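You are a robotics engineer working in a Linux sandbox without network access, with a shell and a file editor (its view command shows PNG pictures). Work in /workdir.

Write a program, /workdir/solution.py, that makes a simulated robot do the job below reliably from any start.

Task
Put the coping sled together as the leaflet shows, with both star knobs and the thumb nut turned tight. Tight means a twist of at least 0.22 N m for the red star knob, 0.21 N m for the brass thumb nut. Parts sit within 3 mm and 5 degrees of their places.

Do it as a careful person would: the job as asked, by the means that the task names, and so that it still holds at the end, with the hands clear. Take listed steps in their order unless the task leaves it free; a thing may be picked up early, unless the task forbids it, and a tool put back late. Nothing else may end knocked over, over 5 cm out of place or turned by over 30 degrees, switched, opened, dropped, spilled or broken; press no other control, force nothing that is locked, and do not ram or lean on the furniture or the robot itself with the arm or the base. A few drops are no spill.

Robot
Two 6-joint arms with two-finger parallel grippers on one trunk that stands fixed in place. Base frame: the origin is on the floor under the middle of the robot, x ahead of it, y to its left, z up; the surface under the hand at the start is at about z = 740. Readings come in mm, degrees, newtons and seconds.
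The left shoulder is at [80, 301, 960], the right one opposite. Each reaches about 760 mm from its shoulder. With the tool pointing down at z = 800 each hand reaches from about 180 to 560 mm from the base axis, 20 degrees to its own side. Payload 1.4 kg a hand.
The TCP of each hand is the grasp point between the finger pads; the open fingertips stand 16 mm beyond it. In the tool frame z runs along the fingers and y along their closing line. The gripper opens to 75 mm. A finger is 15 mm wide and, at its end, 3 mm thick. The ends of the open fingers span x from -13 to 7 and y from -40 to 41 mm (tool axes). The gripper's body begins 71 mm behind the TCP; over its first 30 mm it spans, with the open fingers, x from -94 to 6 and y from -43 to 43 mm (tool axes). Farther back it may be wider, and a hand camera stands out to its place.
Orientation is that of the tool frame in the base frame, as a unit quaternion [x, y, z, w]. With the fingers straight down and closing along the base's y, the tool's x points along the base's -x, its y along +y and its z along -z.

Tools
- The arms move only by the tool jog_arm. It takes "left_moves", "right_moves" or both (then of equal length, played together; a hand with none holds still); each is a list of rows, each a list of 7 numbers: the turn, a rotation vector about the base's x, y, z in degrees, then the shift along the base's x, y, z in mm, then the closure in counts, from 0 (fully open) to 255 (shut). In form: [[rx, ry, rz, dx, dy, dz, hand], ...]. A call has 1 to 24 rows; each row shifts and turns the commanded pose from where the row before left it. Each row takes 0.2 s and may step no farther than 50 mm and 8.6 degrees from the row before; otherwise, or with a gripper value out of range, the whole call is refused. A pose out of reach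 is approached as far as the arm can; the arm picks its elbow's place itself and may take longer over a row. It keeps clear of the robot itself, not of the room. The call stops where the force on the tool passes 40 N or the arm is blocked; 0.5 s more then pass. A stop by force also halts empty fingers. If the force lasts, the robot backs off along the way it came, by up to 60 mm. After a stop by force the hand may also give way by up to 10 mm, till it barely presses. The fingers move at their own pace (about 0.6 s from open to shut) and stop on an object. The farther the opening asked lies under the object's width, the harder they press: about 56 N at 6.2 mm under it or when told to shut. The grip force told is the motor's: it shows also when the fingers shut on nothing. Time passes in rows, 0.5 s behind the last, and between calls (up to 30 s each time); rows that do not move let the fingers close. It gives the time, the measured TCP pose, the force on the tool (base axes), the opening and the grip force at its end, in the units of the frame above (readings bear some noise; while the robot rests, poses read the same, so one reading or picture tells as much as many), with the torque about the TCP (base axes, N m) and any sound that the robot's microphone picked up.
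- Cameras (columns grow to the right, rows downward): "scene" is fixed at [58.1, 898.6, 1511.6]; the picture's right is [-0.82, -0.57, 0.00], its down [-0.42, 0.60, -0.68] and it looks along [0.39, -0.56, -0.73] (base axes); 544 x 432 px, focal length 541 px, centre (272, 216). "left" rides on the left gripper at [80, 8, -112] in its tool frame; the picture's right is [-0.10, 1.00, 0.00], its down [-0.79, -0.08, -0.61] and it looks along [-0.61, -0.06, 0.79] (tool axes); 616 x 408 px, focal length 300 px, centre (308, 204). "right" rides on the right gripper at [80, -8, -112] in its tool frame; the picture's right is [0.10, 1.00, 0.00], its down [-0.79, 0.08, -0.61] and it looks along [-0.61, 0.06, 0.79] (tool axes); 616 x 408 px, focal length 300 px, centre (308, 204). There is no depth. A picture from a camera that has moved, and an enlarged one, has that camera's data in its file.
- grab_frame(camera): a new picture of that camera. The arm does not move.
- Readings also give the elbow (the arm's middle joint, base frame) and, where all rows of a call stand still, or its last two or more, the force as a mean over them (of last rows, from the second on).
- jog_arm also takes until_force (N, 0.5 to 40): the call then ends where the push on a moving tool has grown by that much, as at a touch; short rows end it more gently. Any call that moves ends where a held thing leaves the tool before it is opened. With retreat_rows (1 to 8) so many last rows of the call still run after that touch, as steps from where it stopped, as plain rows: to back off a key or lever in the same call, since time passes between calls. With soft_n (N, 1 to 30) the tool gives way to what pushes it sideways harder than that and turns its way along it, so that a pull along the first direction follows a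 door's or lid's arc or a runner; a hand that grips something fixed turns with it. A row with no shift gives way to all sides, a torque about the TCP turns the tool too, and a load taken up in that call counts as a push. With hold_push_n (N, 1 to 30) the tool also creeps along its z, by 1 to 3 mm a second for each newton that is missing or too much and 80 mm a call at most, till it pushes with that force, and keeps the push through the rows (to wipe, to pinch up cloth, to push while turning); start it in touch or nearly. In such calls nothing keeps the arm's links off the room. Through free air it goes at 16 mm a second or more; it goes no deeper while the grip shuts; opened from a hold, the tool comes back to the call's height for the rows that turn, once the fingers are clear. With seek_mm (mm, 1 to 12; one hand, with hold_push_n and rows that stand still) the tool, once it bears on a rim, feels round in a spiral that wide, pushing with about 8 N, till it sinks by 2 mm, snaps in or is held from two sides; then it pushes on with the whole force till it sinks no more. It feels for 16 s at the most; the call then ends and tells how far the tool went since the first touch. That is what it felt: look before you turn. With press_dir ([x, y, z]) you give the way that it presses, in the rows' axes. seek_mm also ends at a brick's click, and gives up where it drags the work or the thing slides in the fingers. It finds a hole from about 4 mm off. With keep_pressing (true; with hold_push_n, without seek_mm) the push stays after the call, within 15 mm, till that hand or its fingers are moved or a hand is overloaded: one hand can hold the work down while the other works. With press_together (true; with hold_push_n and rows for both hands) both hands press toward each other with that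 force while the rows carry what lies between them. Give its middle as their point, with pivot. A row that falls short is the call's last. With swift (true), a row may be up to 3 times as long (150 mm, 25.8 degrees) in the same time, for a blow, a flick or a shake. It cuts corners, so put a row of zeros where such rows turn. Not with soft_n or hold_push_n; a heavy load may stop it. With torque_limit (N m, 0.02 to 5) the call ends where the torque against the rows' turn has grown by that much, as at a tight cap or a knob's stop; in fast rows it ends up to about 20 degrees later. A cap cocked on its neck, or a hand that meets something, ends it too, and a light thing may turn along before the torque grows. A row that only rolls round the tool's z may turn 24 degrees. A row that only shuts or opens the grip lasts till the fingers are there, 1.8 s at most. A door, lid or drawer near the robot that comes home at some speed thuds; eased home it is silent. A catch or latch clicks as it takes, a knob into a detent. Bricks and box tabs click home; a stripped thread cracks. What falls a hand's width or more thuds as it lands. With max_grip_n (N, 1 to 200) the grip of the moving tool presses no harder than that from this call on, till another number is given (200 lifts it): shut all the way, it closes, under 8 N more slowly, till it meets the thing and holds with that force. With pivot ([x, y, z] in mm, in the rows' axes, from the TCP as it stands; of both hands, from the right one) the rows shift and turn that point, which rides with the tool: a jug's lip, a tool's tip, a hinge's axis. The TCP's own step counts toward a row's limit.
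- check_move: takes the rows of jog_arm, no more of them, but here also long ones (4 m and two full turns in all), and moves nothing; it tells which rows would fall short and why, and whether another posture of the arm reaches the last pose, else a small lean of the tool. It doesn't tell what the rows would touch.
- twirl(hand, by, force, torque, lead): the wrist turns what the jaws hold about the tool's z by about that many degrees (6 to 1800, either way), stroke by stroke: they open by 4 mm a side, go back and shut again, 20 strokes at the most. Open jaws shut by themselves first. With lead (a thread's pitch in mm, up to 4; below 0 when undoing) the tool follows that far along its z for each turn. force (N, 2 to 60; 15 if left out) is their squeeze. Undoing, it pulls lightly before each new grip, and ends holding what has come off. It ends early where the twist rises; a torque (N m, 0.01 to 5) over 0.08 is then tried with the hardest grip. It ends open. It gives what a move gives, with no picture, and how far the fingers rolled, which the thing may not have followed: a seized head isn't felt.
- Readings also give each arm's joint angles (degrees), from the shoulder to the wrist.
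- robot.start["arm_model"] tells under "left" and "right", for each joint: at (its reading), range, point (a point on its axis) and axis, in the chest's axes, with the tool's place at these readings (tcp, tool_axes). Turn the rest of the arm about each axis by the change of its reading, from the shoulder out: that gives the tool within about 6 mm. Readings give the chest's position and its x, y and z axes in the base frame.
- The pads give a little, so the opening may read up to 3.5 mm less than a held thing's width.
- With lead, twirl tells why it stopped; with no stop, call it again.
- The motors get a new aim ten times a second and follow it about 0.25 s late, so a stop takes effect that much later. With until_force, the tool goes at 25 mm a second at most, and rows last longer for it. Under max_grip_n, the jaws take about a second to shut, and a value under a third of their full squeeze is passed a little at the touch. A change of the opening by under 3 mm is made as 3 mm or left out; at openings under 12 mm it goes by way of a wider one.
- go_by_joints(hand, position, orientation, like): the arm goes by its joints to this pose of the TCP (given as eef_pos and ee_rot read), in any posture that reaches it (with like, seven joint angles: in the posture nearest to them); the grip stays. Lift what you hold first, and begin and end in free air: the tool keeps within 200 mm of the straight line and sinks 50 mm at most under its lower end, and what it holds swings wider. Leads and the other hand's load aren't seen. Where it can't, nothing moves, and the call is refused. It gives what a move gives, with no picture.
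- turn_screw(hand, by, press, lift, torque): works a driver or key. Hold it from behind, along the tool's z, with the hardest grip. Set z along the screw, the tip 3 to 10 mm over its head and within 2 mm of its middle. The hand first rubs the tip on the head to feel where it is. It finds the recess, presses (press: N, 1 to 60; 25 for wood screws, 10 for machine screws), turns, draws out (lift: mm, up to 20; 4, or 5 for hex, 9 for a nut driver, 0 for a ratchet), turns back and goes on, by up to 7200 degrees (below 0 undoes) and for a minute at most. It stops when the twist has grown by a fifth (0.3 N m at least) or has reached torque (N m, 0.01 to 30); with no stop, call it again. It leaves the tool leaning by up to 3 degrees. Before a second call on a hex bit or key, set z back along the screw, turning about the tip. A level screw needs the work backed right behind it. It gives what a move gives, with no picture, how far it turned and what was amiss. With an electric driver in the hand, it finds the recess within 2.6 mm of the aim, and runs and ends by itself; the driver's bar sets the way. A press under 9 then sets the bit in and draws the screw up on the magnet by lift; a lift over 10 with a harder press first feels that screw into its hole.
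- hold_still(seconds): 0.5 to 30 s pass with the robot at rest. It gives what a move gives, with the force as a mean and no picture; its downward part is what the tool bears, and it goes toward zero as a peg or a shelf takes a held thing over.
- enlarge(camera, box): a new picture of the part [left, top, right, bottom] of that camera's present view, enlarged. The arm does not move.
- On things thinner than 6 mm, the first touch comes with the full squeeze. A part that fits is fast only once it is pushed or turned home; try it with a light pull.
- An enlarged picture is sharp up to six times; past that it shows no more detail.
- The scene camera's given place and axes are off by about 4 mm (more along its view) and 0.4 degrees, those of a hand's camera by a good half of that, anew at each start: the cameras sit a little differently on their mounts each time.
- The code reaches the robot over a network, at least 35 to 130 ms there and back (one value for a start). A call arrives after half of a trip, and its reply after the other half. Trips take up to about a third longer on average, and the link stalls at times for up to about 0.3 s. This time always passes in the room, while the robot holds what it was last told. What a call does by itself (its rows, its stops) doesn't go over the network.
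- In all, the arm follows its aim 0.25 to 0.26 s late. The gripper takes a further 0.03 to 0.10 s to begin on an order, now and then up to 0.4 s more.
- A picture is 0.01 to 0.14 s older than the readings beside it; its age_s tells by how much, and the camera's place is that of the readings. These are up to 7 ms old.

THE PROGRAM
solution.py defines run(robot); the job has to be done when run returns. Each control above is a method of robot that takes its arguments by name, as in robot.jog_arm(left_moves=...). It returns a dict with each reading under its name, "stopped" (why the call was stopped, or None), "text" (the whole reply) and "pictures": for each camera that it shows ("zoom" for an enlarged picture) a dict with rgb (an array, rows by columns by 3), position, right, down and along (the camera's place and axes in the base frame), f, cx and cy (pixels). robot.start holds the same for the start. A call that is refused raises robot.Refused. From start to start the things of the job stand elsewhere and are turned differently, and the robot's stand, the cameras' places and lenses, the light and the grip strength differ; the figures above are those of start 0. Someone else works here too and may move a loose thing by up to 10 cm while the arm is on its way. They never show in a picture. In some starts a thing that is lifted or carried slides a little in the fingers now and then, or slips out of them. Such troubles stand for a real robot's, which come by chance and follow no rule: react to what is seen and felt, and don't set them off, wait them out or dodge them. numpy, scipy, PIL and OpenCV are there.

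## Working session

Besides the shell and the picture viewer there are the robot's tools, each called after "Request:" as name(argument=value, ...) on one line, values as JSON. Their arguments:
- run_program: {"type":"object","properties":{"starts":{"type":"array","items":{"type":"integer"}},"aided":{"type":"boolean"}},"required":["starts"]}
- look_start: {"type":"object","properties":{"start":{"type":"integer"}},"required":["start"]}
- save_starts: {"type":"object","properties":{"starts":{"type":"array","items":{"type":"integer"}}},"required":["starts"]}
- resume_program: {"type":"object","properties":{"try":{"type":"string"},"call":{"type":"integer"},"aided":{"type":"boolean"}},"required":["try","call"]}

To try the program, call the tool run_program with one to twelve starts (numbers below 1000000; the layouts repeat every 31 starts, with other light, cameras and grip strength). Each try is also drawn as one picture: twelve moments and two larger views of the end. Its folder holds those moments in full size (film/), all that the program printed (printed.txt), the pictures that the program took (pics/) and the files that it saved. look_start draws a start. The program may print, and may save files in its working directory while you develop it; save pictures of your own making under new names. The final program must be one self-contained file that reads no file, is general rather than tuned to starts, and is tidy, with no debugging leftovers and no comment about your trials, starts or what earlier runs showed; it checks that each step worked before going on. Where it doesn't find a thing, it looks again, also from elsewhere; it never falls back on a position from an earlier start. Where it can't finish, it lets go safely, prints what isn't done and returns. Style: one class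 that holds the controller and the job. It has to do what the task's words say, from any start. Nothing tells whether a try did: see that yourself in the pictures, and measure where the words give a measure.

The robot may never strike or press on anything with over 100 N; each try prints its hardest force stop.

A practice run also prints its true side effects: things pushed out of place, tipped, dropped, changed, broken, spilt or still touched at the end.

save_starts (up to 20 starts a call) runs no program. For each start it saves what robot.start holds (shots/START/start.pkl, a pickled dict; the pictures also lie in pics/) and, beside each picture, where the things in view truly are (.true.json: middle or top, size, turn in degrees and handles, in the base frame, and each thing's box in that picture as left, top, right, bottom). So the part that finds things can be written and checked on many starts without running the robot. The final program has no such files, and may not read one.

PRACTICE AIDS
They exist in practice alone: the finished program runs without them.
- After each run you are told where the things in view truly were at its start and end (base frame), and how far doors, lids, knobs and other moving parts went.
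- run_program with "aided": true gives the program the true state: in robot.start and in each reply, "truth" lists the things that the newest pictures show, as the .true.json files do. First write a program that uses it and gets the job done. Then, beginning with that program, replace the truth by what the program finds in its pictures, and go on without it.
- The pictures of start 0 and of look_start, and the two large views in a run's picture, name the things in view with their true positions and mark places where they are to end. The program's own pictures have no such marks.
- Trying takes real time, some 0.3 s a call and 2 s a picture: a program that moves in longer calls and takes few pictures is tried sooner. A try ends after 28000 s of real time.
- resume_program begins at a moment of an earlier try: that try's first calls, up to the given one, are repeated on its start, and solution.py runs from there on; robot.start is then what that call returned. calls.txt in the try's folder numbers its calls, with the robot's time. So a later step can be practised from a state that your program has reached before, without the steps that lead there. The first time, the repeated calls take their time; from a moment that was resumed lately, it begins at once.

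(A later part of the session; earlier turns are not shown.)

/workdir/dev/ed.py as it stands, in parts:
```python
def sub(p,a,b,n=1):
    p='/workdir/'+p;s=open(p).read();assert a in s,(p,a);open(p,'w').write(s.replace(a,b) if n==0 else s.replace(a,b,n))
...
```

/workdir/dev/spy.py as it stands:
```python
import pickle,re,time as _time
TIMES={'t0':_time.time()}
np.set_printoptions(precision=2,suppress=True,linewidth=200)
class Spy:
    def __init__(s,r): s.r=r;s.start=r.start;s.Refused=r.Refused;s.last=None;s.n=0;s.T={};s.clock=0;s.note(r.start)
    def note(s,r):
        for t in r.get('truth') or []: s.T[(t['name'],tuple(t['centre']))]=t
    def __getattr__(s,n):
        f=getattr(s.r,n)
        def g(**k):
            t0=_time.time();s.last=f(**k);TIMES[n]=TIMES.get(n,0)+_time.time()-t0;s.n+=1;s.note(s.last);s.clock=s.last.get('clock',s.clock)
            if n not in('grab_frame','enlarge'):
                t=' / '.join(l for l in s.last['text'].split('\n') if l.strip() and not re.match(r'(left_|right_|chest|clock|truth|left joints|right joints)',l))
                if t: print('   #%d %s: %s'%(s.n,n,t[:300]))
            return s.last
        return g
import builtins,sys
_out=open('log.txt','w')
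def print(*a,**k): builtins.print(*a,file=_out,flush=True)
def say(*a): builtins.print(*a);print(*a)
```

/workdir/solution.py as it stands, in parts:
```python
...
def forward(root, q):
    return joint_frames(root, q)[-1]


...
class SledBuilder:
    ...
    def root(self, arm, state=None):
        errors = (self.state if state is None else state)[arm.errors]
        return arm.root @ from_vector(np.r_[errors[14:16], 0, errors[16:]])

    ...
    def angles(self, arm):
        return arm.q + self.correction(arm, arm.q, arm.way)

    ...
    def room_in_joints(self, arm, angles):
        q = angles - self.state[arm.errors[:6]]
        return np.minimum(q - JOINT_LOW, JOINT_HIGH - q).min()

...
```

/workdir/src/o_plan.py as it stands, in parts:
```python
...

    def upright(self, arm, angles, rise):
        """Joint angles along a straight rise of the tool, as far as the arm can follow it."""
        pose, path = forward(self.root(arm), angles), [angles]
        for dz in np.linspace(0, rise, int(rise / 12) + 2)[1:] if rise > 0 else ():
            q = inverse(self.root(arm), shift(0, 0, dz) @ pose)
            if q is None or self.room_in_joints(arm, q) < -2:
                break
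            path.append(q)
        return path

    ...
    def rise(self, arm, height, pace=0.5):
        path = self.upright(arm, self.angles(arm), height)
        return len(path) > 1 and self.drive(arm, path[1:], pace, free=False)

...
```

```bash
cd /workdir && cat src/a_geom.py src/n_sight.py src/p_survey.py
```

```text
"""Assembles the coping sled with two soft arms, guided by the cameras on the hands.

Lengths are in mm and angles in degrees; a pose is a 4 x 4 matrix.
"""
from contextlib import suppress
from itertools import product

import cv2
import numpy as np
from scipy import ndimage
from scipy.linalg import block_diag
from scipy.spatial import ConvexHull, cKDTree
from scipy.spatial.transform import Rotation

norm = np.linalg.norm
inv = np.linalg.inv
TABLE = 740.0


class Record:
    """A bundle of named values."""

    def __init__(self, **values):
        self.__dict__.update(values)


# ---------------------------------------------------------------- poses

def shift(x, y=None, z=0.0):
    pose = np.eye(4)
    pose[:3, 3] = x if y is None else (x, y, z)
    return pose


def turn(axis, angle):
    c, s = np.cos(np.radians(angle)), np.sin(np.radians(angle))
    i, j = {"x": (1, 2), "y": (2, 0), "z": (0, 1)}[axis]
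    pose = np.eye(4)
    pose[i, i], pose[i, j], pose[j, i], pose[j, j] = c, -s, s, c
    return pose


def from_vector(v):
    """Pose of [rotation vector, shift]."""
    pose = shift(v[3:])
    pose[:3, :3] = cv2.Rodrigues(np.radians(np.asarray(v[:3], float)))[0]
    return pose


def to_vector(pose):
    return np.r_[Rotation.from_matrix(pose[:3, :3]).as_rotvec(degrees=True), pose[:3, 3]]


def apply(pose, points):
    return np.asarray(points, float) @ pose[:3, :3].T + pose[:3, 3]


def gap(a, b):
    """The turn and the shift, in base axes, that take pose a to pose b."""
    return np.r_[to_vector(b @ inv(a))[:3], b[:3, 3] - a[:3, 3]]


def on_table(x, y, yaw=0.0, z=0.0):
    return shift(x, y, TABLE + z) @ turn("z", yaw)


def yaw_of(pose):
    return np.degrees(np.arctan2(pose[1, 0] - pose[0, 1], pose[0, 0] + pose[1, 1]))


def lean_of(pose):
    return np.degrees(np.arccos(np.clip(pose[2, 2], -1, 1)))


def levelled(pose):
    return shift(pose[:3, 3]) @ turn("z", yaw_of(pose))


def apart(a, b):
    """The distance between two poses along the table."""
    return norm(a[:2, 3] - b[:2, 3])


def wrap(angle, period=360.0):
    return (angle + period / 2) % period - period / 2


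def unit(v):
    return v / np.maximum(norm(v, axis=-1, keepdims=True), 1e-9)


def between(a, b, share):
    """The pose that share of the way from a to b."""
    step = to_vector(inv(a) @ b)
    return a @ from_vector(step * share)


# ---------------------------------------------------------------- arm kinematics

SIDE = {"left": 1, "right": -1}
DOWN = turn("y", 180)
WRIST_TO_TCP = np.array([44.0, 0.0, 166.3])
UPPER_ARM, FOREARM = 264.0, np.hypot(245.0, 60.0)
ELBOW_BEND = np.degrees(np.arctan2(60.0, 245.0))
JOINT_LOW = np.array([-110.0, -20, 22, -85, -80, -115])
JOINT_HIGH = np.array([110.0, 112, 160, 85, 80, 115])
LEAD_ROOM = 2.5
FRICTION = np.array([0.42, 1.75, 0.95, 1.05, 1.05, 0.85])
STIFFNESS = np.array([1.1, 0.7, 0.6, 0.14, 0.14, 0.14])  # N m for each degree that a joint trails
# An arm's errors: six joint offsets, six joints' play, two sags, and the lean and shift of its root.
ERROR_MEAN = np.array([0, 0.8, 0, 0, 0, 0, 0.19, 0.08, 0.04, 0.11, 0.18, 0.11, 0.2, 1.3, 0, -1, 0, 0, 0])
ERROR_SPREAD = np.array([0.4, 0.5, 1.2, 2.5, 2.5, 3, *[0.04] * 6, 0.3, 0.4, 0.2, 0.3, 20, 20, 20])


def joint_frames(root, q):
    """Frames of the six joints (swing, shoulder, elbow, pitch, roll, spin) and of the tool."""
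    frames = [root @ turn("z", q[0])]
    for offset, axis, angle in (((20, 0, 0), "y", q[1]), ((0, 0, UPPER_ARM), "y", q[2] - 90),
                                ((245, 0, 60), "y", q[3] - 90), ((0, 0, -74), "x", q[4]),
                                ((0, 0, 0), "z", q[5])):
        frames.append(frames[-1] @ shift(*offset) @ turn(axis, angle))
    return frames + [frames[-1] @ DOWN @ shift(WRIST_TO_TCP)]


def forward(root, q):
    return joint_frames(root, q)[-1]


def inverse(root, pose):
    """Joint angles for a tool pose, elbow up; None beyond the arm's length."""
    pose = inv(root) @ pose
    wrist = apply(pose, -WRIST_TO_TCP)
    swing = np.degrees(np.arctan2(wrist[1], wrist[0]))
    m = turn("z", -swing) @ pose @ DOWN
    pitch = np.arctan2(m[0, 2], m[2, 2])
    roll, spin = np.degrees([np.arcsin(np.clip(-m[1, 2], -1, 1)), np.arctan2(m[1, 0], m[1, 1])])
    out, up = np.hypot(*wrist[:2]) - 20 + 74 * np.sin(pitch), wrist[2] + 74 * np.cos(pitch)
    cosine = (out ** 2 + up ** 2 - UPPER_ARM ** 2 - FOREARM ** 2) / (2 * UPPER_ARM * FOREARM)
    if abs(cosine) > 1:
        return None
    bend = np.arccos(cosine)
    lift = np.degrees(np.arctan2(out, up) - np.arctan2(FOREARM * np.sin(bend), UPPER_ARM + FOREARM * cosine))
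    elbow = np.degrees(bend) + ELBOW_BEND
    return np.array([swing, lift, elbow, np.degrees(pitch) + 180 - lift - elbow, roll, spin])


def jacobian(root, q):
    """The tool's turn (degrees) and shift (mm) in base axes for one degree of each joint."""
    frames = joint_frames(root, q)
    axes = np.array([frame[:3, axis] for frame, axis in zip(frames, (2, 1, 1, 1, 0, 2))])
    levers = frames[-1][:3, 3] - np.array([frame[:3, 3] for frame in frames[:6]])
    return np.vstack([axes.T, np.radians(np.cross(axes, levers)).T])


def tool_pose(point, yaw, tilt=0.0):
    """Fingers down at a point; tilt swings the fingertips forward, away from the camera."""
    return shift(point) @ turn("z", yaw) @ turn("y", -tilt) @ DOWN


def tool_reading(reply, hand):
    pose = shift(reply[hand + "_eef_pos"])
    pose[:3, :3] = Rotation.from_quat(reply[hand + "_ee_rot"]).as_matrix()
    return pose


def refine(root, q, pose, doubt=0.04):
    """Joint angles that agree best with both the rounded joint readings and the pose reading."""
    rates = jacobian(root, q) / 0.05
    return q + np.linalg.solve(rates.T @ rates + np.eye(6) / doubt ** 2, rates.T @ gap(forward(root, q), pose) / 0.05)


def weight_on_joints(q):
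    """How the arm's weight on the shoulder and on the wrist's pitch differs from the usual."""
    return np.sin(np.radians(q[1])) - 0.7, np.sin(np.radians(q[1] + q[2] + q[3])) - 0.26


def friction_scale(q):
    """The shoulder's friction grows with its load."""
    return np.array([1, 0.66 + 0.58 * np.sin(np.radians(q[1])), 1, 1, 1, 1])


def subdivided(path, step):
    """Joint angles along a path, at most a step apart."""
    return np.vstack([np.linspace(a, b, int(np.abs(b - a).max() / step) + 1, endpoint=False)
                      for a, b in zip(path, path[1:])] + [path[-1]])


def timed(root, path, pace):
    """Joint angles for each row along a path, with a gentle start and end."""
    path = subdivided(path, 8)
    poses = [forward(root, q) for q in path]
    steps = np.array([gap(a, b) for a, b in zip(poses, poses[1:])])
    rows = np.r_[0, np.cumsum(np.maximum(norm(steps[:, :3], axis=1) / 7.5, norm(steps[:, 3:], axis=1) / 42) + 1e-6)]
    count = int(rows[-1] / pace + min(2.5, 1 + 3 * rows[-1] / pace))
    speed = np.minimum(1, np.minimum(np.arange(count) + 1, count - np.arange(count) - 0.4) / 2.0)
    times = np.cumsum(speed) / speed.sum() * rows[-1]
    return np.array([np.interp(times, rows, joint) for joint in path.T]).T

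    # ------------------------------------------------------------ sight

    def look(self, arm, at=None, margin=8.0):
        """A picture from a hand's camera, enlarged round some points in that camera's frame if they are given."""
        if at is None:
            picture = self.robot.grab_frame(camera=arm.name)["pictures"][arm.name]
        else:
            lens = arm.lens
            pixels = project(lens, at).clip(0, lens.size)
            need = np.ptp(pixels, axis=0) + 2 * margin * lens.f / at[:, 2].mean()
            size = lens.size * np.clip((need / lens.size).max(), 0.2, 1)
            corner = ((pixels.min(0) + pixels.max(0) - size) / 2).clip(0, lens.size - size)
            box = [int(edge) for edge in (*corner, *(corner + size))]
            picture = self.robot.enlarge(camera=arm.name, box=box)["pictures"]["zoom"]
        view = read_picture(picture)
        arm.q = refine(arm.root, arm.q, view.pose @ inv(arm.told_mount), 0.3)
        view.arm, view.q, view.way, view.opening = arm, arm.q, arm.way, arm.width
        return self.develop(view)

    def develop(self, view):
        """Scales a view's colours by the table's and marks what the hand hides."""
        view.image = view.raw / view.arm.wood
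        view.fingers = moved(hand_solids(view.opening), inv(view.arm.mount))
        view.hand = silhouette(view, [body.points for body in view.fingers], int(view.f / 90))
        return view

    def camera(self, view, state=None):
        return self.true_pose(view.arm, view.q, view.way, state) @ view.arm.mount

    def expect(self, view, pose=None):
        """A pose (or the base's) in a view's camera, how the state moves it there, and its covariance."""
        def seen(state):
            return inv(self.camera(view, state)) @ (on_table(*state[:3]) if pose is None else pose)

        expected = seen(self.state)
        rates = self.rates(view.arm, lambda state: to_vector(inv(expected) @ seen(state)))
        joints = rates[:, view.arm.errors[:6]]
        return expected, rates, (rates @ self.covariance @ rates.T + joints @ joints.T * 0.1 ** 2
                                 + np.diag([0.2, 0.2, 0.2, 0.7, 0.7, 0.7]) ** 2)

    def blockers(self, view, but=()):
        """The solids of the hand and of the parts, in a view's camera."""
        to_camera, bodies = inv(self.camera(view)), list(view.fingers)
        for part in self.parts:
            if part not in but and (part is view.arm.held or part.pose is not None):
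                pose = part.in_camera if part is view.arm.held else to_camera @ self.place_of(part)
                bodies += moved(part.kind.shape.solids, pose)
        return bodies

    def place_of(self, part):
        return self.base_pose() @ part.seat if part.mounted else part.pose

    def base_pose(self):
        return on_table(*self.state[:3])

    def fit_base(self, views, start=None):
        """Fits the base and corrects the state by it; gives its pose by this camera, or None."""
        expected, rates, spread = self.expect(views[0])
        reach = 12.0 if start is not None else np.clip(3 * np.sqrt(np.trace(spread[3:, 3:])), 4, 15)
        mounted = [part for part in self.parts if part.mounted]
        found = fit(BASE, "green shade", views, expected, spread, self.blockers(views[0], mounted), reach, start, mounted)
        if found.share < 0.6 or found.count < 25:
            return None
        self.update(rates, to_vector(inv(expected) @ found.pose), spread, found.spread)
        return self.camera(views[0]) @ found.pose

    def measure_base(self, views, anywhere=False):
        """Fits the base where it was, else a little way off, else wherever the first view shows it."""
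        found, covariance = self.fit_base(views), self.covariance.copy()
        if found is None:
            self.doubt_base(12, 6)
            found = self.fit_base(views)
        if found is None and anywhere:
            camera = self.camera(views[0])
            start = match_base(views[0], camera, "wood")[1]
            self.doubt_base(80, 30)
            found = self.fit_base(views, inv(camera) @ start @ turn("z", 180 * (abs(wrap(yaw_of(start) - self.state[2])) > 90)))
        if found is None:
            self.covariance = covariance
        return found

    def calibrate_mount(self, arm):
        """Finds where the camera sits from how the open fingers look."""
        view = self.look(arm, apply(inv(arm.told_mount), [(0, y, z) for y in (-45, 45) for z in (-15, 15)]))
        found = fit(OPEN_FINGERS, "dark", [view], inv(arm.told_mount), np.diag([0.1, 0.1, 0.1, 3, 3, 3]) ** 2, (), 6)
        if found.share > 0.7:
            arm.mount = inv(found.pose)

    def find_base(self, views):
        """Finds the base in survey views, and with it the errors of both arms."""
        matches = sorted(((*match_base(view, self.camera(view)), view) for view in views), key=lambda m: -m[0])
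        matches = [(inv(self.camera(view)) @ pose, view) for score, pose, view in matches if score > 0.3]
        if not matches:
            return False
        pose = self.camera(matches[0][1]) @ matches[0][0]
        self.state[:3] = *pose[:2, 3], yaw_of(pose)
        self.doubt_base(60, 10)
        used, covariance = [], self.covariance
        for start, view in matches:
            expected, _, spread = self.expect(view)
            start = start @ turn("z", 180 * (abs(yaw_of(inv(expected) @ start)) > 90))
            known = np.trace(spread[3:, 3:]) < 25
            if known or norm(gap(expected, start)[3:]) < 130:
                if self.fit_base([view], None if known else start) is not None:
                    used.append(view)
        if self.lettering(used, 180) > self.lettering(used, 0):
            self.state[2] += 180
        self.covariance = covariance
        used = [view for view in used if self.fit_base([view]) is not None]
        return all(any(view.arm is arm for view in used) for arm in self.arms.values())

    def doubt_base(self, shifted, turned):
        """Allows for the base having moved by about so much."""
        self.covariance[:3, :3] += np.diag([shifted, shifted, turned]) ** 2

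    def lettering(self, views, yaw):
        """How patchy the base looks where its name is printed, were it turned by that yaw."""
        values = []
        for view in views:
            pixels = project(view, apply(inv(self.camera(view)) @ self.base_pose() @ turn("z", yaw), LETTERING))
            shown = in_frame(view, pixels) & (sample(view.hand.astype(np.float32), pixels) == 0)
            steps = np.abs(np.diff(np.log(sample(view.image, pixels)[..., 0] + 0.04), axis=1))
            values += list(steps[shown[:, 1:] & shown[:, :-1]])
        return np.mean(values) if values else 0.0

    # ------------------------------------------------------------ finding things

    def survey(self, stations):
        """Takes pictures of the table from stations given as swing, reach, height, yaw and tilt."""
        views = []
        for arm in sorted(self.arms.values(), key=lambda arm: arm.parked):
            side = SIDE[arm.name]
            self.fingers(arm, 75)
            for swing, reach, height, yaw, tilt in stations:
                point = apply(arm.root @ turn("z", side * swing), (reach, 0, 0))
                goal = self.solve(arm, tool_pose((*point[:2], TABLE + height), side * yaw, tilt))
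                if goal is not None and self.travel(arm, goal):
                    views.append(self.look(arm))
                    if arm.mount is arm.told_mount:
                        self.calibrate_mount(arm)
        return views

    def viewpoints(self, point, away):
        """Arms and joint angles, the easiest first, from which a camera has a point in free view that far away."""
        points, found = self.obstacles(), []
        for arm in [arm for arm in self.arms.values() if arm.held] or self.arms.values():
            for yaw, tilt in product(range(0, 360, 20), (5, 20, 35)):
                pose = tool_pose(point, yaw, tilt) @ shift(-apply(arm.mount, (0, -0.3 * away, 0.95 * away)))
                cost = TILTS[5] * tilt / 30 + 2 * arm.parked + self.effort(arm, pose, pose, 75, points, 8)
                if cost < np.inf and self.clearance(arm, self.solve(arm, pose), 75, points) > 15:
                    found.append(Record(cost=cost, arm=arm, yaw=yaw, angles=self.solve(arm, pose)))
        chosen = []
        for candidate in sorted(found, key=lambda candidate: candidate.cost):
            if all(abs(wrap(candidate.yaw - other.yaw)) > 45 for other in chosen):
                chosen.append(candidate)
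        return chosen

    def views_of(self, point, away):
        """Pictures of a point from one side after another, by the hand that holds something if there is one."""
        for viewpoint in self.viewpoints(point, away)[:4]:
            if not viewpoint.arm.held:
                viewpoint.arm.closure = 0
            if self.travel(viewpoint.arm, viewpoint.angles):
                yield self.look(viewpoint.arm)

    def search_base(self):
        """Looks for the base round the place where it was; tells whether it was found."""
        return any(self.measure_base([view], anywhere=True) is not None
                   for view in self.views_of(self.base_pose()[:3, 3], 340))

    def search(self, part):
        """Looks for a part round the place where it was, from several sides; tells whether it was found."""
        if not any(part in self.notice(view) for view in self.views_of(part.pose[:3, 3], 290)):
            part.pose = None
        return part.pose is not None

    def map_table(self, views):
        """Finds the table's top and the leaflet that stands on it."""
        wood, white = (np.max([plan_view(view, self.camera(view), colour_mask(name, view.image), 0) for view in views], 0)
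                       for name in ("wood", "white"))
        score, pose = match_rectangle(white * (1 - wood), wood, (210, 96), 25, range(-178, 0, 2))
        if score > 0.3:
            self.fixtures["leaflet"] = pose @ shift(0, -96, 0), LEAFLET_SKIN
        labels, _ = ndimage.label(ndimage.binary_opening(wood > 0.5, iterations=2))
        top = labels == np.bincount(labels[labels > 0]).argmax()
        self.table = ConvexHull(GRID[top][:, :2]).equations

    def inside_table(self, points):
        """How far some points stay from the table's edge."""
        return -(np.atleast_2d(points)[:, :2] @ self.table[:, :2].T + self.table[:, 2]).max()

    def sightings(self, view, kinds=KINDS):
        """The loose parts that a view seems to show, each with a measure of how sure that is."""
        camera, seen = self.camera(view), []
        built = [apply(inv(camera) @ self.place_of(part), body.points)
                 for part in self.parts if part.mounted for body in part.kind.shape.solids]
        view.hand = view.hand | silhouette(view, built, 5)
        for kind in kinds:
            for overlap, pose in match_blobs(view, camera, kind, [(shift(0, 0, PEG_HEIGHT * (kind is WASHER)), kind.period)]):
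                beyond_base = (np.abs(apply(inv(self.base_pose()), pose[:3, 3])[:2]) - (125, 75)).max()
                steep = unit(camera[:3, 3] - pose[:3, 3])[2] > 0.3
                if not steep or beyond_base < 0 or self.inside_table(pose[:3, 3]) < 0 or self.behind_leaflet(pose[:3, 3]):
                    continue
                spread = np.diag([1, 1, 8 if kind.period else 0.5, 5, 5, 3]) ** 2
                found = fit_lying(kind, view, inv(camera) @ pose, spread, view.fingers, 5)
                sure = overlap * found.share * wood_around(view, kind.shape, found.pose)
                if sure > 0.15:
                    seen.append(Record(kind=kind, pose=levelled(camera @ found.pose), level=pose[2, 3] - TABLE, sure=sure,
                                       weight=(sure / found.pose[2, 3]) ** 2))
        return seen

    def behind_leaflet(self, point):
        if "leaflet" not in self.fixtures:
            return False
        x, y, _ = apply(inv(self.fixtures["leaflet"][0]), point)
        return abs(x) < 210 and y > 0

    def find_parts(self, views):
        """Gives each loose part the place where most views show one of its kind."""
        seen = sorted((s for view in views for s in self.sightings(view)), key=lambda s: -s.weight)
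        groups = []
        for s in seen:
            group = next((g for g in groups if g[0].kind is s.kind and apart(g[0].pose, s.pose) < 28), None)
            groups.append([s]) if group is None else group.append(s)
        loose = [part for part in self.parts if not part.mounted]
        for part in loose:
            part.pose = None
        for group in sorted(groups, key=lambda g: -sum(s.sure ** 2 for s in g)):
            kind, pose = group[0].kind, group[0].pose.copy()
            pose[:3, 3] = np.average([s.pose[:3, 3] for s in group], 0, [s.weight for s in group])
            part = next((part for part in loose if part.kind is kind and part.pose is None), None)
            others = self.obstacles(fixed=False)
            if part and distance(others, moved(kind.shape.solids, pose)) > -2:
                part.pose, part.level = pose, group[0].level

    def find_board(self):
        """The peg board lies under the two washers."""
        poses = [part.pose for part in self.parts if part.kind is WASHER and part.pose is not None]
        if "board" not in self.fixtures and len(poses) == 2 and abs(apart(*poses) - 60) < 15:
            a, b = (pose[:2, 3] for pose in poses)
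            self.fixtures["board"] = on_table(*(a + b) / 2, np.degrees(np.arctan2(*(b - a)[::-1]))), BOARD_SKIN
```

```bash
cd /workdir && cat dev/ed.py && python3 - <<'E'
import sys; sys.path.insert(0,'dev')
from ed import sub
sub('src/o_plan.py','''    def upright(self, arm, angles, rise):
        """Joint angles along a straight rise of the tool, as far as the arm can follow it."""
        pose, path = forward(self.root(arm), angles), [angles]
''','''    def upright(self, arm, angles, rise, spare=4.0):
        """Joint angles along a straight rise of the tool, as far as the joints can follow it with an angle to spare."""
        pose, path = forward(self.root(arm), angles), [angles]
        spare = min(spare, self.room_in_joints(arm, angles) - 1)
''')
sub('src/o_plan.py','self.room_in_joints(arm, q) < -2:','self.room_in_joints(arm, q) < spare:')
sub('src/o_plan.py','path = self.upright(arm, self.angles(arm), height)','path = self.upright(arm, self.angles(arm), height, -2)')
E
cat dev/t21.py; python3 dev/build.py dev/spy.py dev/ck.py dev/trace.py dev/t21.py && python3 -m py_compile solution.py && echo built && grep -c NOSCREW solution.py; grep -n "def screw_down" solution.py
```

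```text
def sub(p,a,b,n=1):
    p='/workdir/'+p;s=open(p).read();assert a in s,(p,a);open(p,'w').write(s.replace(a,b) if n==0 else s.replace(a,b,n))
def cut(p,a,b,new):
    p='/workdir/'+p;s=open(p).read();i=s.index(a);j=s.index(b,i+1) if b else len(s);open(p,'w').write(s[:i]+new+s[j:])
def run(robot):
    if 'CK' in globals():
        S=resumed(robot);S.read(S.robot.hold_still(seconds=.5))
        for arm in S.arms.values(): S.take_over(arm)
        for kind,seat in STEPS[sum(p.mounted for p in S.parts):]:
            if not S.mount(kind,seat): say('not done',kind.name);return
    else:
        S=SledBuilder(Spy(robot));S.build()
    say('mounted',sum(p.mounted for p in S.parts),{k:round(_time.time()-v if k=='t0' else v) for k,v in TIMES.items()},'cpu',round(_time.process_time()))
built
0
1825:    def screw_down(self, part, seat):
```

Request:
run_program(starts=[37,40,33,44,41,65,66,70,73,74,76,63])

```text
start 37: the program ran to its end; ended at 1563 s after 1040 calls; force stops 0; side effects: none; picture: runs/043_start37/film.png
truly, at the start (base frame, mm): green sled base middle [560.0, 114.0, 787.0], turned -86.0 degrees; cherry fence block middle [428.0, 308.0, 749.0], turned -77.0 degrees; black spacer middle [379.0, -225.0, 747.0], turned 140.0 degrees; thick steel washer middle [495.0, -64.0, 759.0], turned -97.0 degrees; cherry fence block middle [452.0, 390.0, 749.0], turned -94.0 degrees; black spacer middle [376.0, 12.0, 747.0], turned 171.0 degrees; thick steel washer middle [488.0, -123.0, 759.0], turned -97.0 degrees; blue clamp bar middle [426.0, 493.0, 745.0], turned 75.0 degrees; walnut grip middle [506.0, -252.0, 775.0], turned -9.0 degrees; orange chip guard middle [620.0, 375.0, 761.0], turned -118.0 degrees; red star knob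 middle [384.0, -304.0, 752.0], turned 92.0 degrees; red star knob middle [443.0, -231.0, 752.0], turned 172.0 degrees; brass thumb nut middle [647.0, -112.0, 748.0], turned 39.0 degrees; peg board middle [491.0, -94.0, 751.0], turned -97.0 degrees; red rosette middle [315.0, -810.0, 753.0], turned 180.0 degrees
truly, at the end (base frame, mm): green sled base middle [461.0, 128.0, 787.0], turned -99.0 degrees; cherry fence block middle [449.0, 130.0, 761.0], turned -99.0 degrees; black spacer middle [449.0, 130.0, 777.0], turned 111.0 degrees; thick steel washer middle [463.0, 224.0, 796.0], turned -140.0 degrees; cherry fence block middle [463.0, 224.0, 761.0], turned -99.0 degrees; thick steel washer middle [449.0, 131.0, 796.0], turned -127.0 degrees; blue clamp bar middle [456.0, 178.0, 789.0], turned -99.0 degrees; walnut grip middle [429.0, 55.0, 787.0], turned 2.0 degrees; orange chip guard middle [521.0, 119.0, 773.0], turned -99.0 degrees; red star knob middle [464.0, 224.0, 811.0], turned 169.0 degrees; red star knob middle [449.0, 130.0, 811.0], turned 165.0 degrees; brass thumb nut middle [429.0, 54.0, 830.0], turned 69.0 degrees; red rosette middle [315.0, -810.0, 753.0], turned 180.0 degrees; notched maple strip middle [245.0, -830.0, 749.0], turned -90.0 degrees; notched maple strip middle [200.0, -830.0, 749.0], turned -90.0 degrees; notched maple strip middle [155.0, -830.0, 749.0], turned -89.0 degrees
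mounted 12 {'t0': 3569, 'go_by_joints': 5, 'jog_arm': 2767, 'grab_frame': 203, 'enlarge': 266} cpu 178

start 40: the program ran to its end; ended at 1972 s after 1230 calls; force stops 0; side effects: none; picture: runs/043_start40/film.png
truly, at the start (base frame, mm): green sled base middle [552.0, 105.0, 787.0], turned -84.0 degrees; cherry fence block middle [540.0, 328.0, 749.0], turned 59.0 degrees; black spacer middle [483.0, -260.0, 747.0], turned -96.0 degrees; thick steel washer middle [503.0, -92.0, 759.0], turned -55.0 degrees; cherry fence block middle [432.0, -5.0, 749.0], turned 179.0 degrees; black spacer middle [397.0, -130.0, 747.0], turned -47.0 degrees; thick steel washer middle [538.0, -141.0, 759.0], turned -55.0 degrees; blue clamp bar middle [503.0, 498.0, 745.0], turned 58.0 degrees; walnut grip middle [777.0, -162.0, 775.0], turned -140.0 degrees; orange chip guard middle [412.0, 213.0, 761.0], turned -107.0 degrees; red star knob middle [371.0, -42.0, 752.0], turned -79.0 degrees; red star knob middle [713.0, -235.0, 752.0], turned 77.0 degrees; brass thumb nut middle [427.0, -234.0, 748.0], turned -132.0 degrees; peg board middle [521.0, -116.0, 751.0], turned -55.0 degrees
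truly, at the end (base frame, mm): green sled base middle [470.0, 123.0, 787.0], turned -93.0 degrees; cherry fence block middle [462.0, 218.0, 761.0], turned 87.0 degrees; black spacer middle [457.0, 124.0, 777.0], turned -84.0 degrees; thick steel washer middle [462.0, 218.0, 796.0], turned 33.0 degrees; cherry fence block middle [457.0, 124.0, 761.0], turned 87.0 degrees; black spacer middle [463.0, 219.0, 777.0], turned 30.0 degrees; thick steel washer middle [457.0, 124.0, 796.0], turned -15.0 degrees; blue clamp bar middle [460.0, 170.0, 789.0], turned -93.0 degrees; walnut grip middle [446.0, 46.0, 787.0], turned -51.0 degrees; orange chip guard middle [531.0, 120.0, 773.0], turned -93.0 degrees; red star knob middle [462.0, 218.0, 811.0], turned -83.0 degrees; red star knob middle [458.0, 124.0, 811.0], turned 94.0 degrees; brass thumb nut middle [446.0, 46.0, 830.0], turned -83.0 degrees; red rosette middle [315.0, -860.0, 753.0], turned 180.0 degrees
mounted 12 {'t0': 4300, 'go_by_joints': 11, 'jog_arm': 3327, 'grab_frame': 205, 'enlarge': 266} cpu 342

start 33: the program ran to its end; ended at 1658 s after 1077 calls; force stops 0; side effects: none; picture: runs/043_start33/film.png
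truly, at the start (base frame, mm): green sled base middle [582.0, 43.0, 787.0], turned -79.0 degrees; cherry fence block middle [668.0, 374.0, 749.0], turned -47.0 degrees; black spacer middle [419.0, -274.0, 747.0], turned -130.0 degrees; thick steel washer middle [450.0, -156.0, 759.0], turned -89.0 degrees; cherry fence block middle [379.0, 93.0, 749.0], turned 166.0 degrees; black spacer middle [446.0, -43.0, 747.0], turned 153.0 degrees; thick steel washer middle [451.0, -216.0, 759.0], turned -89.0 degrees; blue clamp bar middle [500.0, 464.0, 745.0], turned -134.0 degrees; walnut grip middle [518.0, -156.0, 775.0], turned -171.0 degrees; orange chip guard middle [482.0, 274.0, 761.0], turned -15.0 degrees; red star knob middle [676.0, -292.0, 752.0], turned -139.0 degrees; red star knob middle [379.0, -165.0, 752.0], turned 162.0 degrees; brass thumb nut middle [634.0, -140.0, 748.0], turned -100.0 degrees; peg board middle [450.0, -186.0, 751.0], turned -89.0 degrees
truly, at the end (base frame, mm): green sled base middle [508.0, 140.0, 787.0], turned -80.0 degrees; cherry fence block middle [497.0, 138.0, 761.0], turned -80.0 degrees; black spacer middle [496.0, 138.0, 777.0], turned -102.0 degrees; cherry fence block middle [479.0, 231.0, 761.0], turned -80.0 degrees; thick steel washer middle [496.0, 138.0, 796.0], turned -46.0 degrees; blue clamp bar middle [487.0, 184.0, 789.0], turned 100.0 degrees; walnut grip middle [502.0, 60.0, 787.0], turned -141.0 degrees; orange chip guard middle [568.0, 151.0, 773.0], turned -80.0 degrees; red star knob middle [496.0, 138.0, 811.0], turned -152.0 degrees; brass thumb nut middle [502.0, 60.0, 830.0], turned -94.0 degrees; peg board middle [448.0, -187.0, 751.0], turned -90.0 degrees
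truly, parts that move: third cupboard door turns from 0 (shut) to 105 (open) degrees: 0 at the start, 0 to 0 on the way, 0 at the end
mounted 12 {'t0': 3907, 'go_by_joints': 4, 'jog_arm': 3078, 'grab_frame': 208, 'enlarge': 268} cpu 191

start 44: the program ran to its end; ended at 1585 s after 1034 calls; force stops 0; side effects: none; picture: runs/043_start44/film.png
truly, at the start (base frame, mm): green sled base middle [508.0, 41.0, 787.0], turned -88.0 degrees; cherry fence block middle [545.0, 237.0, 749.0], turned -80.0 degrees; black spacer middle [622.0, 87.0, 747.0], turned 161.0 degrees; thick steel washer middle [508.0, -207.0, 759.0], turned -95.0 degrees; cherry fence block middle [708.0, 370.0, 749.0], turned 148.0 degrees; black spacer middle [438.0, -311.0, 747.0], turned 93.0 degrees; thick steel washer middle [503.0, -267.0, 759.0], turned -95.0 degrees; blue clamp bar middle [474.0, 439.0, 745.0], turned -46.0 degrees; walnut grip middle [470.0, -140.0, 775.0], turned 169.0 degrees; orange chip guard middle [390.0, 233.0, 761.0], turned -84.0 degrees; red star knob middle [617.0, -247.0, 752.0], turned 167.0 degrees; red star knob middle [648.0, -328.0, 752.0], turned 111.0 degrees; brass thumb nut middle [601.0, -178.0, 748.0], turned 175.0 degrees; peg board middle [505.0, -237.0, 751.0], turned -95.0 degrees
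truly, at the end (base frame, mm): green sled base middle [480.0, 52.0, 787.0], turned -90.0 degrees; cherry fence block middle [467.0, 147.0, 761.0], turned -90.0 degrees; thick steel washer middle [467.0, 52.0, 796.0], turned -79.0 degrees; cherry fence block middle [468.0, 52.0, 761.0], turned 90.0 degrees; black spacer middle [468.0, 52.0, 777.0], turned 95.0 degrees; thick steel washer middle [468.0, 147.0, 796.0], turned 160.0 degrees; blue clamp bar middle [467.0, 99.0, 789.0], turned -90.0 degrees; walnut grip middle [460.0, -26.0, 787.0], turned -126.0 degrees; orange chip guard middle [541.0, 52.0, 773.0], turned -90.0 degrees; red star knob middle [468.0, 147.0, 811.0], turned 130.0 degrees; red star knob middle [468.0, 52.0, 811.0], turned 142.0 degrees; brass thumb nut middle [459.0, -26.0, 830.0], turned 177.0 degrees; peg board middle [502.0, -237.0, 751.0], turned -95.0 degrees
truly, parts that move: third cupboard door turns from 0 (shut) to 105 (open) degrees: 0 at the start, 0 to 0 on the way, 0 at the end
mounted 12 {'t0': 3764, 'go_by_joints': 4, 'jog_arm': 3023, 'grab_frame': 197, 'enlarge': 239} cpu 167

start 41: the program ran to its end; ended at 1595 s after 1044 calls; force stops 0; side effects: none; picture: runs/043_start41/film.png
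truly, at the start (base frame, mm): green sled base middle [487.0, -39.0, 787.0], turned -95.0 degrees; cherry fence block middle [314.0, 161.0, 749.0], turned 17.0 degrees; black spacer middle [370.0, -96.0, 747.0], turned 67.0 degrees; thick steel washer middle [422.0, -267.0, 759.0], turned -95.0 degrees; cherry fence block middle [436.0, 197.0, 749.0], turned -172.0 degrees; black spacer middle [311.0, -451.0, 747.0], turned 159.0 degrees; thick steel washer middle [417.0, -327.0, 759.0], turned -95.0 degrees; blue clamp bar middle [344.0, 365.0, 745.0], turned -46.0 degrees; walnut grip middle [301.0, -215.0, 775.0], turned 65.0 degrees; orange chip guard middle [510.0, 240.0, 761.0], turned -97.0 degrees; red star knob middle [358.0, 43.0, 752.0], turned 86.0 degrees; red star knob middle [495.0, -464.0, 752.0], turned -98.0 degrees; brass thumb nut middle [521.0, -212.0, 748.0], turned 18.0 degrees; peg board middle [419.0, -297.0, 751.0], turned -95.0 degrees; leaflet middle [697.0, -6.0, 873.0], turned -89.0 degrees
truly, at the end (base frame, mm): green sled base middle [493.0, -40.0, 787.0], turned -97.0 degrees; cherry fence block middle [482.0, -39.0, 761.0], turned -97.0 degrees; black spacer middle [493.0, 55.0, 777.0], turned 138.0 degrees; thick steel washer middle [493.0, 55.0, 796.0], turned -103.0 degrees; cherry fence block middle [492.0, 55.0, 761.0], turned -97.0 degrees; black spacer middle [481.0, -39.0, 777.0], turned 139.0 degrees; thick steel washer middle [481.0, -39.0, 796.0], turned -114.0 degrees; blue clamp bar middle [487.0, 9.0, 789.0], turned -97.0 degrees; walnut grip middle [464.0, -115.0, 787.0], turned -27.0 degrees; orange chip guard middle [554.0, -48.0, 773.0], turned -97.0 degrees; red star knob middle [493.0, 55.0, 811.0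], turned 8.0 degrees; red star knob middle [481.0, -39.0, 811.0], turned -70.0 degrees; brass thumb nut middle [464.0, -116.0, 830.0], turned -55.0 degrees; peg board middle [418.0, -297.0, 751.0], turned -94.0 degrees
truly, parts that move: third cupboard door turns from 0 (shut) to 105 (open) degrees: 0 at the start, 0 to 0 on the way, 0 at the end
mounted 12 {'t0': 3712, 'go_by_joints': 6, 'jog_arm': 2883, 'grab_frame': 201, 'enlarge': 255} cpu 191

start 65: the program ran to its end; ended at 1526 s after 978 calls; force stops 0; side effects: none; picture: runs/043_start65/film.png
truly, at the start (base frame, mm): green sled base middle [453.0, 33.0, 787.0], turned 83.0 degrees; cherry fence block middle [358.0, 224.0, 749.0], turned 110.0 degrees; black spacer middle [388.0, -132.0, 747.0], turned 83.0 degrees; thick steel washer middle [409.0, -190.0, 759.0], turned -96.0 degrees; cherry fence block middle [305.0, 315.0, 749.0], turned 104.0 degrees; black spacer middle [298.0, 159.0, 747.0], turned 102.0 degrees; thick steel washer middle [402.0, -250.0, 759.0], turned -96.0 degrees; blue clamp bar middle [362.0, 458.0, 745.0], turned -165.0 degrees; walnut grip middle [358.0, -370.0, 775.0], turned 169.0 degrees; orange chip guard middle [622.0, 314.0, 761.0], turned 13.0 degrees; red star knob middle [296.0, -90.0, 752.0], turned -29.0 degrees; red star knob middle [482.0, -185.0, 752.0], turned 24.0 degrees; brass thumb nut middle [323.0, -264.0, 748.0], turned 122.0 degrees; peg board middle [406.0, -220.0, 751.0], turned -96.0 degrees; leaflet middle [657.0, 2.0, 873.0], turned -91.0 degrees
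truly, at the end (base frame, mm): green sled base middle [472.0, 26.0, 787.0], turned 82.0 degrees; cherry fence block middle [470.0, -70.0, 761.0], turned 81.0 degrees; black spacer middle [484.0, 24.0, 777.0], turned 109.0 degrees; thick steel washer middle [483.0, 24.0, 796.0], turned -46.0 degrees; cherry fence block middle [484.0, 24.0, 761.0], turned 82.0 degrees; black spacer middle [470.0, -69.0, 777.0], turned 49.0 degrees; thick steel washer middle [470.0, -69.0, 796.0], turned -140.0 degrees; blue clamp bar middle [477.0, -22.0, 789.0], turned 82.0 degrees; walnut grip middle [503.0, 100.0, 787.0], turned 28.0 degrees; orange chip guard middle [411.0, 35.0, 773.0], turned 82.0 degrees; red star knob middle [484.0, 24.0, 811.0], turned -29.0 degrees; red star knob middle [470.0, -70.0, 811.0], turned 29.0 degrees; brass thumb nut middle [503.0, 100.0, 830.0], turned 109.0 degrees; peg board middle [405.0, -220.0, 751.0], turned -96.0 degrees
truly, parts that move: third cupboard door turns from 0 (shut) to 105 (open) degrees: 0 at the start, 0 to 0 on the way, 0 at the end
mounted 12 {'t0': 3564, 'go_by_joints': 11, 'jog_arm': 2826, 'grab_frame': 190, 'enlarge': 241} cpu 149

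start 66: the program ran to its end; ended at 1533 s after 986 calls; force stops 0; side effects: none; picture: runs/043_start66/film.png
truly, at the start (base frame, mm): green sled base middle [504.0, 78.0, 787.0], turned -109.0 degrees; cherry fence block middle [347.0, 251.0, 749.0], turned 173.0 degrees; black spacer middle [357.0, -105.0, 747.0], turned -65.0 degrees; thick steel washer middle [585.0, -126.0, 759.0], turned -96.0 degrees; cherry fence block middle [456.0, 289.0, 749.0], turned -31.0 degrees; black spacer middle [339.0, 44.0, 747.0], turned -18.0 degrees; thick steel washer middle [579.0, -185.0, 759.0], turned -96.0 degrees; blue clamp bar middle [396.0, 416.0, 745.0], turned -18.0 degrees; walnut grip middle [513.0, -199.0, 775.0], turned -99.0 degrees; orange chip guard middle [612.0, 412.0, 761.0], turned 61.0 degrees; red star knob middle [609.0, -290.0, 752.0], turned 125.0 degrees; red star knob middle [418.0, -113.0, 752.0], turned -116.0 degrees; brass thumb nut middle [411.0, -210.0, 748.0], turned 23.0 degrees
truly, at the end (base frame, mm): green sled base middle [446.0, 82.0, 787.0], turned -115.0 degrees; cherry fence block middle [435.0, 88.0, 761.0], turned 65.0 degrees; thick steel washer middle [435.0, 88.0, 796.0], turned -78.0 degrees; cherry fence block middle [475.0, 174.0, 761.0], turned -115.0 degrees; black spacer middle [435.0, 87.0, 777.0], turned -104.0 degrees; thick steel washer middle [475.0, 173.0, 796.0], turned -117.0 degrees; blue clamp bar middle [455.0, 130.0, 789.0], turned -115.0 degrees; walnut grip middle [395.0, 20.0, 787.0], turned -66.0 degrees; orange chip guard middle [502.0, 57.0, 773.0], turned -115.0 degrees; red star knob middle [435.0, 88.0, 811.0], turned 113.0 degrees; red star knob middle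 [475.0, 174.0, 811.0], turned -72.0 degrees; brass thumb nut middle [395.0, 20.0, 830.0], turned 43.0 degrees; red rosette middle [265.0, -860.0, 753.0], turned 180.0 degrees
mounted 12 {'t0': 3589, 'go_by_joints': 9, 'jog_arm': 2856, 'grab_frame': 191, 'enlarge': 226} cpu 160

start 70: the program ran to its end; ended at 1558 s after 998 calls; force stops 0; side effects: none; picture: runs/043_start70/film.png
truly, at the start (base frame, mm): green sled base middle [489.0, 16.0, 787.0], turned -97.0 degrees; cherry fence block middle [429.0, 220.0, 749.0], turned -88.0 degrees; black spacer middle [292.0, 123.0, 747.0], turned 54.0 degrees; thick steel washer middle [496.0, -165.0, 759.0], turned -67.0 degrees; cherry fence block middle [317.0, 273.0, 749.0], turned -92.0 degrees; black spacer middle [441.0, -361.0, 747.0], turned 107.0 degrees; thick steel washer middle [519.0, -220.0, 759.0], turned -67.0 degrees; blue clamp bar middle [370.0, 453.0, 745.0], turned -85.0 degrees; walnut grip middle [379.0, -215.0, 775.0], turned 77.0 degrees; orange chip guard middle [499.0, 400.0, 761.0], turned -123.0 degrees; red star knob middle [663.0, -236.0, 752.0], turned 83.0 degrees; red star knob middle [506.0, -428.0, 752.0], turned 160.0 degrees; brass thumb nut middle [323.0, -167.0, 748.0], turned -170.0 degrees; leaflet middle [697.0, 52.0, 873.0], turned -90.0 degrees; peg board middle [508.0, -193.0, 751.0], turned -67.0 degrees
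truly, at the end (base frame, mm): green sled base middle [396.0, 36.0, 787.0], turned -126.0 degrees; cherry fence block middle [442.0, 120.0, 761.0], turned -126.0 degrees; thick steel washer middle [442.0, 120.0, 796.0], turned -152.0 degrees; cherry fence block middle [387.0, 43.0, 761.0], turned -126.0 degrees; black spacer middle [386.0, 43.0, 777.0], turned 85.0 degrees; thick steel washer middle [386.0, 43.0, 796.0], turned -105.0 degrees; blue clamp bar middle [413.0, 82.0, 789.0], turned 54.0 degrees; walnut grip middle [334.0, -15.0, 787.0], turned -162.0 degrees; orange chip guard middle [445.0, -1.0, 773.0], turned -126.0 degrees; red star knob middle [386.0, 43.0, 811.0], turned 19.0 degrees; red star knob middle [442.0, 120.0, 811.0], turned 160.0 degrees; brass thumb nut middle [334.0, -15.0, 830.0], turned 118.0 degrees; peg board middle [506.0, -193.0, 751.0], turned -68.0 degrees
truly, parts that move: third cupboard door turns from 0 (shut) to 105 (open) degrees: 0 at the start, 0 to 0 on the way, 0 at the end
mounted 12 {'t0': 3739, 'go_by_joints': 18, 'jog_arm': 2962, 'grab_frame': 201, 'enlarge': 237} cpu 166

start 73: the program ran to its end; ended at 1619 s after 1037 calls; force stops 0; side effects: none; picture: runs/043_start73/film.png
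truly, at the start (base frame, mm): green sled base middle [497.0, 154.0, 787.0], turned -88.0 degrees; cherry fence block middle [515.0, 334.0, 749.0], turned -69.0 degrees; black spacer middle [474.0, -265.0, 747.0], turned -3.0 degrees; thick steel washer middle [535.0, -59.0, 759.0], turned -119.0 degrees; cherry fence block middle [363.0, 330.0, 749.0], turned -29.0 degrees; black spacer middle [694.0, -116.0, 747.0], turned -81.0 degrees; thick steel washer middle [506.0, -112.0, 759.0], turned -119.0 degrees; blue clamp bar middle [431.0, 531.0, 745.0], turned 104.0 degrees; walnut grip middle [537.0, -279.0, 775.0], turned 17.0 degrees; orange chip guard middle [503.0, 516.0, 761.0], turned -97.0 degrees; red star knob middle [389.0, -148.0, 752.0], turned -174.0 degrees; red star knob middle [364.0, 66.0, 752.0], turned -64.0 degrees; brass thumb nut middle [622.0, -71.0, 748.0], turned 24.0 degrees
truly, at the end (base frame, mm): green sled base middle [461.0, 128.0, 787.0], turned -79.0 degrees; cherry fence block middle [450.0, 126.0, 761.0], turned -79.0 degrees; thick steel washer middle [431.0, 218.0, 796.0], turned -151.0 degrees; cherry fence block middle [431.0, 218.0, 761.0], turned -79.0 degrees; black spacer middle [449.0, 125.0, 777.0], turned 22.0 degrees; thick steel washer middle [450.0, 125.0, 796.0], turned -150.0 degrees; blue clamp bar middle [440.0, 171.0, 789.0], turned -79.0 degrees; walnut grip middle [457.0, 47.0, 787.0], turned 48.0 degrees; orange chip guard middle [522.0, 139.0, 773.0], turned -79.0 degrees; red star knob middle [450.0, 125.0, 811.0], turned 176.0 degrees; red star knob middle [431.0, 218.0, 811.0], turned -93.0 degrees; brass thumb nut middle [457.0, 47.0, 830.0], turned -4.0 degrees; red rosette middle [265.0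, -760.0, 753.0], turned 180.0 degrees; notched maple strip middle [195.0, -780.0, 749.0], turned -90.0 degrees; notched maple strip middle [150.0, -780.0, 749.0], turned -90.0 degrees; notched maple strip middle [105.0, -780.0, 749.0], turned -89.0 degrees
mounted 12 {'t0': 3780, 'go_by_joints': 4, 'jog_arm': 3015, 'grab_frame': 190, 'enlarge': 240} cpu 175

start 74: the program ran to its end; ended at 1600 s after 1080 calls; force stops 0; side effects: none; picture: runs/043_start74/film.png
truly, at the start (base frame, mm): green sled base middle [442.0, 99.0, 787.0], turned 99.0 degrees; cherry fence block middle [401.0, 324.0, 749.0], turned 2.0 degrees; black spacer middle [407.0, -78.0, 747.0], turned 172.0 degrees; thick steel washer middle [476.0, -144.0, 759.0], turned -87.0 degrees; cherry fence block middle [594.0, 92.0, 749.0], turned 3.0 degrees; black spacer middle [666.0, -241.0, 747.0], turned -46.0 degrees; thick steel washer middle [480.0, -204.0, 759.0], turned -87.0 degrees; blue clamp bar middle [523.0, 472.0, 745.0], turned 25.0 degrees; walnut grip middle [471.0, -354.0, 775.0], turned 138.0 degrees; orange chip guard middle [623.0, 353.0, 761.0], turned -21.0 degrees; red star knob middle [578.0, -78.0, 752.0], turned -73.0 degrees; red star knob middle [563.0, -155.0, 752.0], turned -20.0 degrees; brass thumb nut middle [565.0, -221.0, 748.0], turned 167.0 degrees; peg board middle [478.0, -174.0, 751.0], turned -87.0 degrees
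truly, at the end (base frame, mm): green sled base middle [453.0, 104.0, 787.0], turned 86.0 degrees; cherry fence block middle [459.0, 9.0, 761.0], turned 86.0 degrees; thick steel washer middle [459.0, 9.0, 796.0], turned -136.0 degrees; cherry fence block middle [465.0, 104.0, 761.0], turned 86.0 degrees; black spacer middle [466.0, 104.0, 777.0], turned 6.0 degrees; thick steel washer middle [466.0, 104.0, 796.0], turned 2.0 degrees; blue clamp bar middle [463.0, 57.0, 789.0], turned -94.0 degrees; walnut grip middle [479.0, 180.0, 787.0], turned -59.0 degrees; orange chip guard middle [393.0, 109.0, 773.0], turned 86.0 degrees; red star knob middle [465.0, 103.0, 811.0], turned -107.0 degrees; red star knob middle [459.0, 9.0, 811.0], turned -69.0 degrees; brass thumb nut middle [479.0, 181.0, 830.0], turned -58.0 degrees; peg board middle [476.0, -174.0, 751.0], turned -85.0 degrees
mounted 12 {'t0': 3672, 'go_by_joints': 20, 'jog_arm': 2879, 'grab_frame': 199, 'enlarge': 249} cpu 175

start 76: the program ran to its end; ended at 1516 s after 989 calls; force stops 0; side effects: none; picture: runs/043_start76/film.png
truly, at the start (base frame, mm): green sled base middle [531.0, 154.0, 787.0], turned -90.0 degrees; cherry fence block middle [375.0, 43.0, 749.0], turned -104.0 degrees; black spacer middle [400.0, -155.0, 747.0], turned 173.0 degrees; thick steel washer middle [502.0, -34.0, 759.0], turned -87.0 degrees; cherry fence block middle [367.0, 235.0, 749.0], turned -24.0 degrees; black spacer middle [346.0, -170.0, 747.0], turned 77.0 degrees; thick steel washer middle [505.0, -94.0, 759.0], turned -87.0 degrees; blue clamp bar middle [440.0, 475.0, 745.0], turned 153.0 degrees; walnut grip middle [590.0, -94.0, 775.0], turned -68.0 degrees;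 orange chip guard middle [567.0, 502.0, 761.0], turned -79.0 degrees; red star knob middle [355.0, -52.0, 752.0], turned -174.0 degrees; red star knob middle [520.0, -183.0, 752.0], turned -68.0 degrees; brass thumb nut middle [432.0, -90.0, 748.0], turned -18.0 degrees; peg board middle [503.0, -64.0, 751.0], turned -87.0 degrees; red rosette middle [265.0, -810.0, 753.0], turned -180.0 degrees
truly, at the end (base frame, mm): green sled base middle [458.0, 191.0, 787.0], turned -89.0 degrees; cherry fence block middle [444.0, 286.0, 761.0], turned -89.0 degrees; black spacer middle [446.0, 190.0, 777.0], turned 173.0 degrees; thick steel washer middle [444.0, 285.0, 796.0], turned -76.0 degrees; cherry fence block middle [446.0, 190.0, 761.0], turned -89.0 degrees; black spacer middle [444.0, 286.0, 777.0], turned 95.0 degrees; thick steel washer middle [445.0, 191.0, 796.0], turned -118.0 degrees; blue clamp bar middle [445.0, 239.0, 789.0], turned 91.0 degrees; walnut grip middle [440.0, 112.0, 787.0], turned 11.0 degrees; orange chip guard middle [519.0, 192.0, 773.0], turned -89.0 degrees; red star knob middle [444.0, 285.0, 811.0], turned -169.0 degrees; red star knob middle [446.0, 190.0, 811.0], turned -3.0 degrees; brass thumb nut middle [439.0, 112.0, 830.0], turned -96.0 degrees; red rosette middle [265.0, -810.0, 753.0], turned -180.0 degrees; notched maple strip middle [195.0, -830.0, 749.0], turned -90.0 degrees; notched maple strip middle [150.0, -830.0, 749.0], turned -90.0 degrees
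mounted 12 {'t0': 3682, 'go_by_joints': 3, 'jog_arm': 2924, 'grab_frame': 192, 'enlarge': 238} cpu 154

start 63: the program ran to its end; ended at 1927 s after 1213 calls; force stops 0; side effects: none; picture: runs/043_start63/film.png
truly, at the start (base frame, mm): green sled base middle [431.0, 152.0, 787.0], turned -33.0 degrees; cherry fence block middle [297.0, 389.0, 749.0], turned -10.0 degrees; black spacer middle [407.0, -238.0, 747.0], turned 31.0 degrees; thick steel washer middle [370.0, -51.0, 759.0], turned -93.0 degrees; cherry fence block middle [393.0, 434.0, 749.0], turned 73.0 degrees; black spacer middle [537.0, -14.0, 747.0], turned -97.0 degrees; thick steel washer middle [367.0, -111.0, 759.0], turned -93.0 degrees; blue clamp bar middle [397.0, 547.0, 745.0], turned -45.0 degrees; walnut grip middle [297.0, -210.0, 775.0], turned 72.0 degrees; orange chip guard middle [500.0, 432.0, 761.0], turned 102.0 degrees; red star knob middle [615.0, -148.0, 752.0], turned 31.0 degrees; red star knob middle [304.0, -107.0, 752.0], turned 74.0 degrees; brass thumb nut middle [521.0, -95.0, 748.0], turned -39.0 degrees; peg board middle [368.0, -81.0, 751.0], turned -93.0 degrees; leaflet middle [694.0, 184.0, 873.0], turned -90.0 degrees
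truly, at the end (base frame, mm): green sled base middle [460.0, 109.0, 787.0], turned -32.0 degrees; cherry fence block middle [454.0, 99.0, 761.0], turned -32.0 degrees; cherry fence block middle [373.0, 150.0, 761.0], turned 148.0 degrees; blue clamp bar middle [414.0, 124.0, 789.0], turned -32.0 degrees; walnut grip middle [517.0, 51.0, 787.0], turned 64.0 degrees; orange chip guard middle [493.0, 161.0, 773.0], turned -32.0 degrees; red star knob middle [454.0, 99.0, 811.0], turned 91.0 degrees; red star knob middle [373.0, 149.0, 811.0], turned -171.0 degrees; brass thumb nut middle [516.0, 51.0, 830.0], turned -57.0 degrees; red rosette middle [215.0, -760.0, 753.0], turned 180.0 degrees; notched maple strip middle [145.0, -780.0, 749.0], turned -90.0 degrees; notched maple strip middle [100.0, -780.0, 749.0], turned -90.0 degrees; notched maple strip middle [55.0, -780.0, 749.0], turned -89.0 degrees
mounted 12 {'t0': 4622, 'go_by_joints': 1, 'jog_arm': 3822, 'grab_frame': 224, 'enlarge': 272} cpu 159
```

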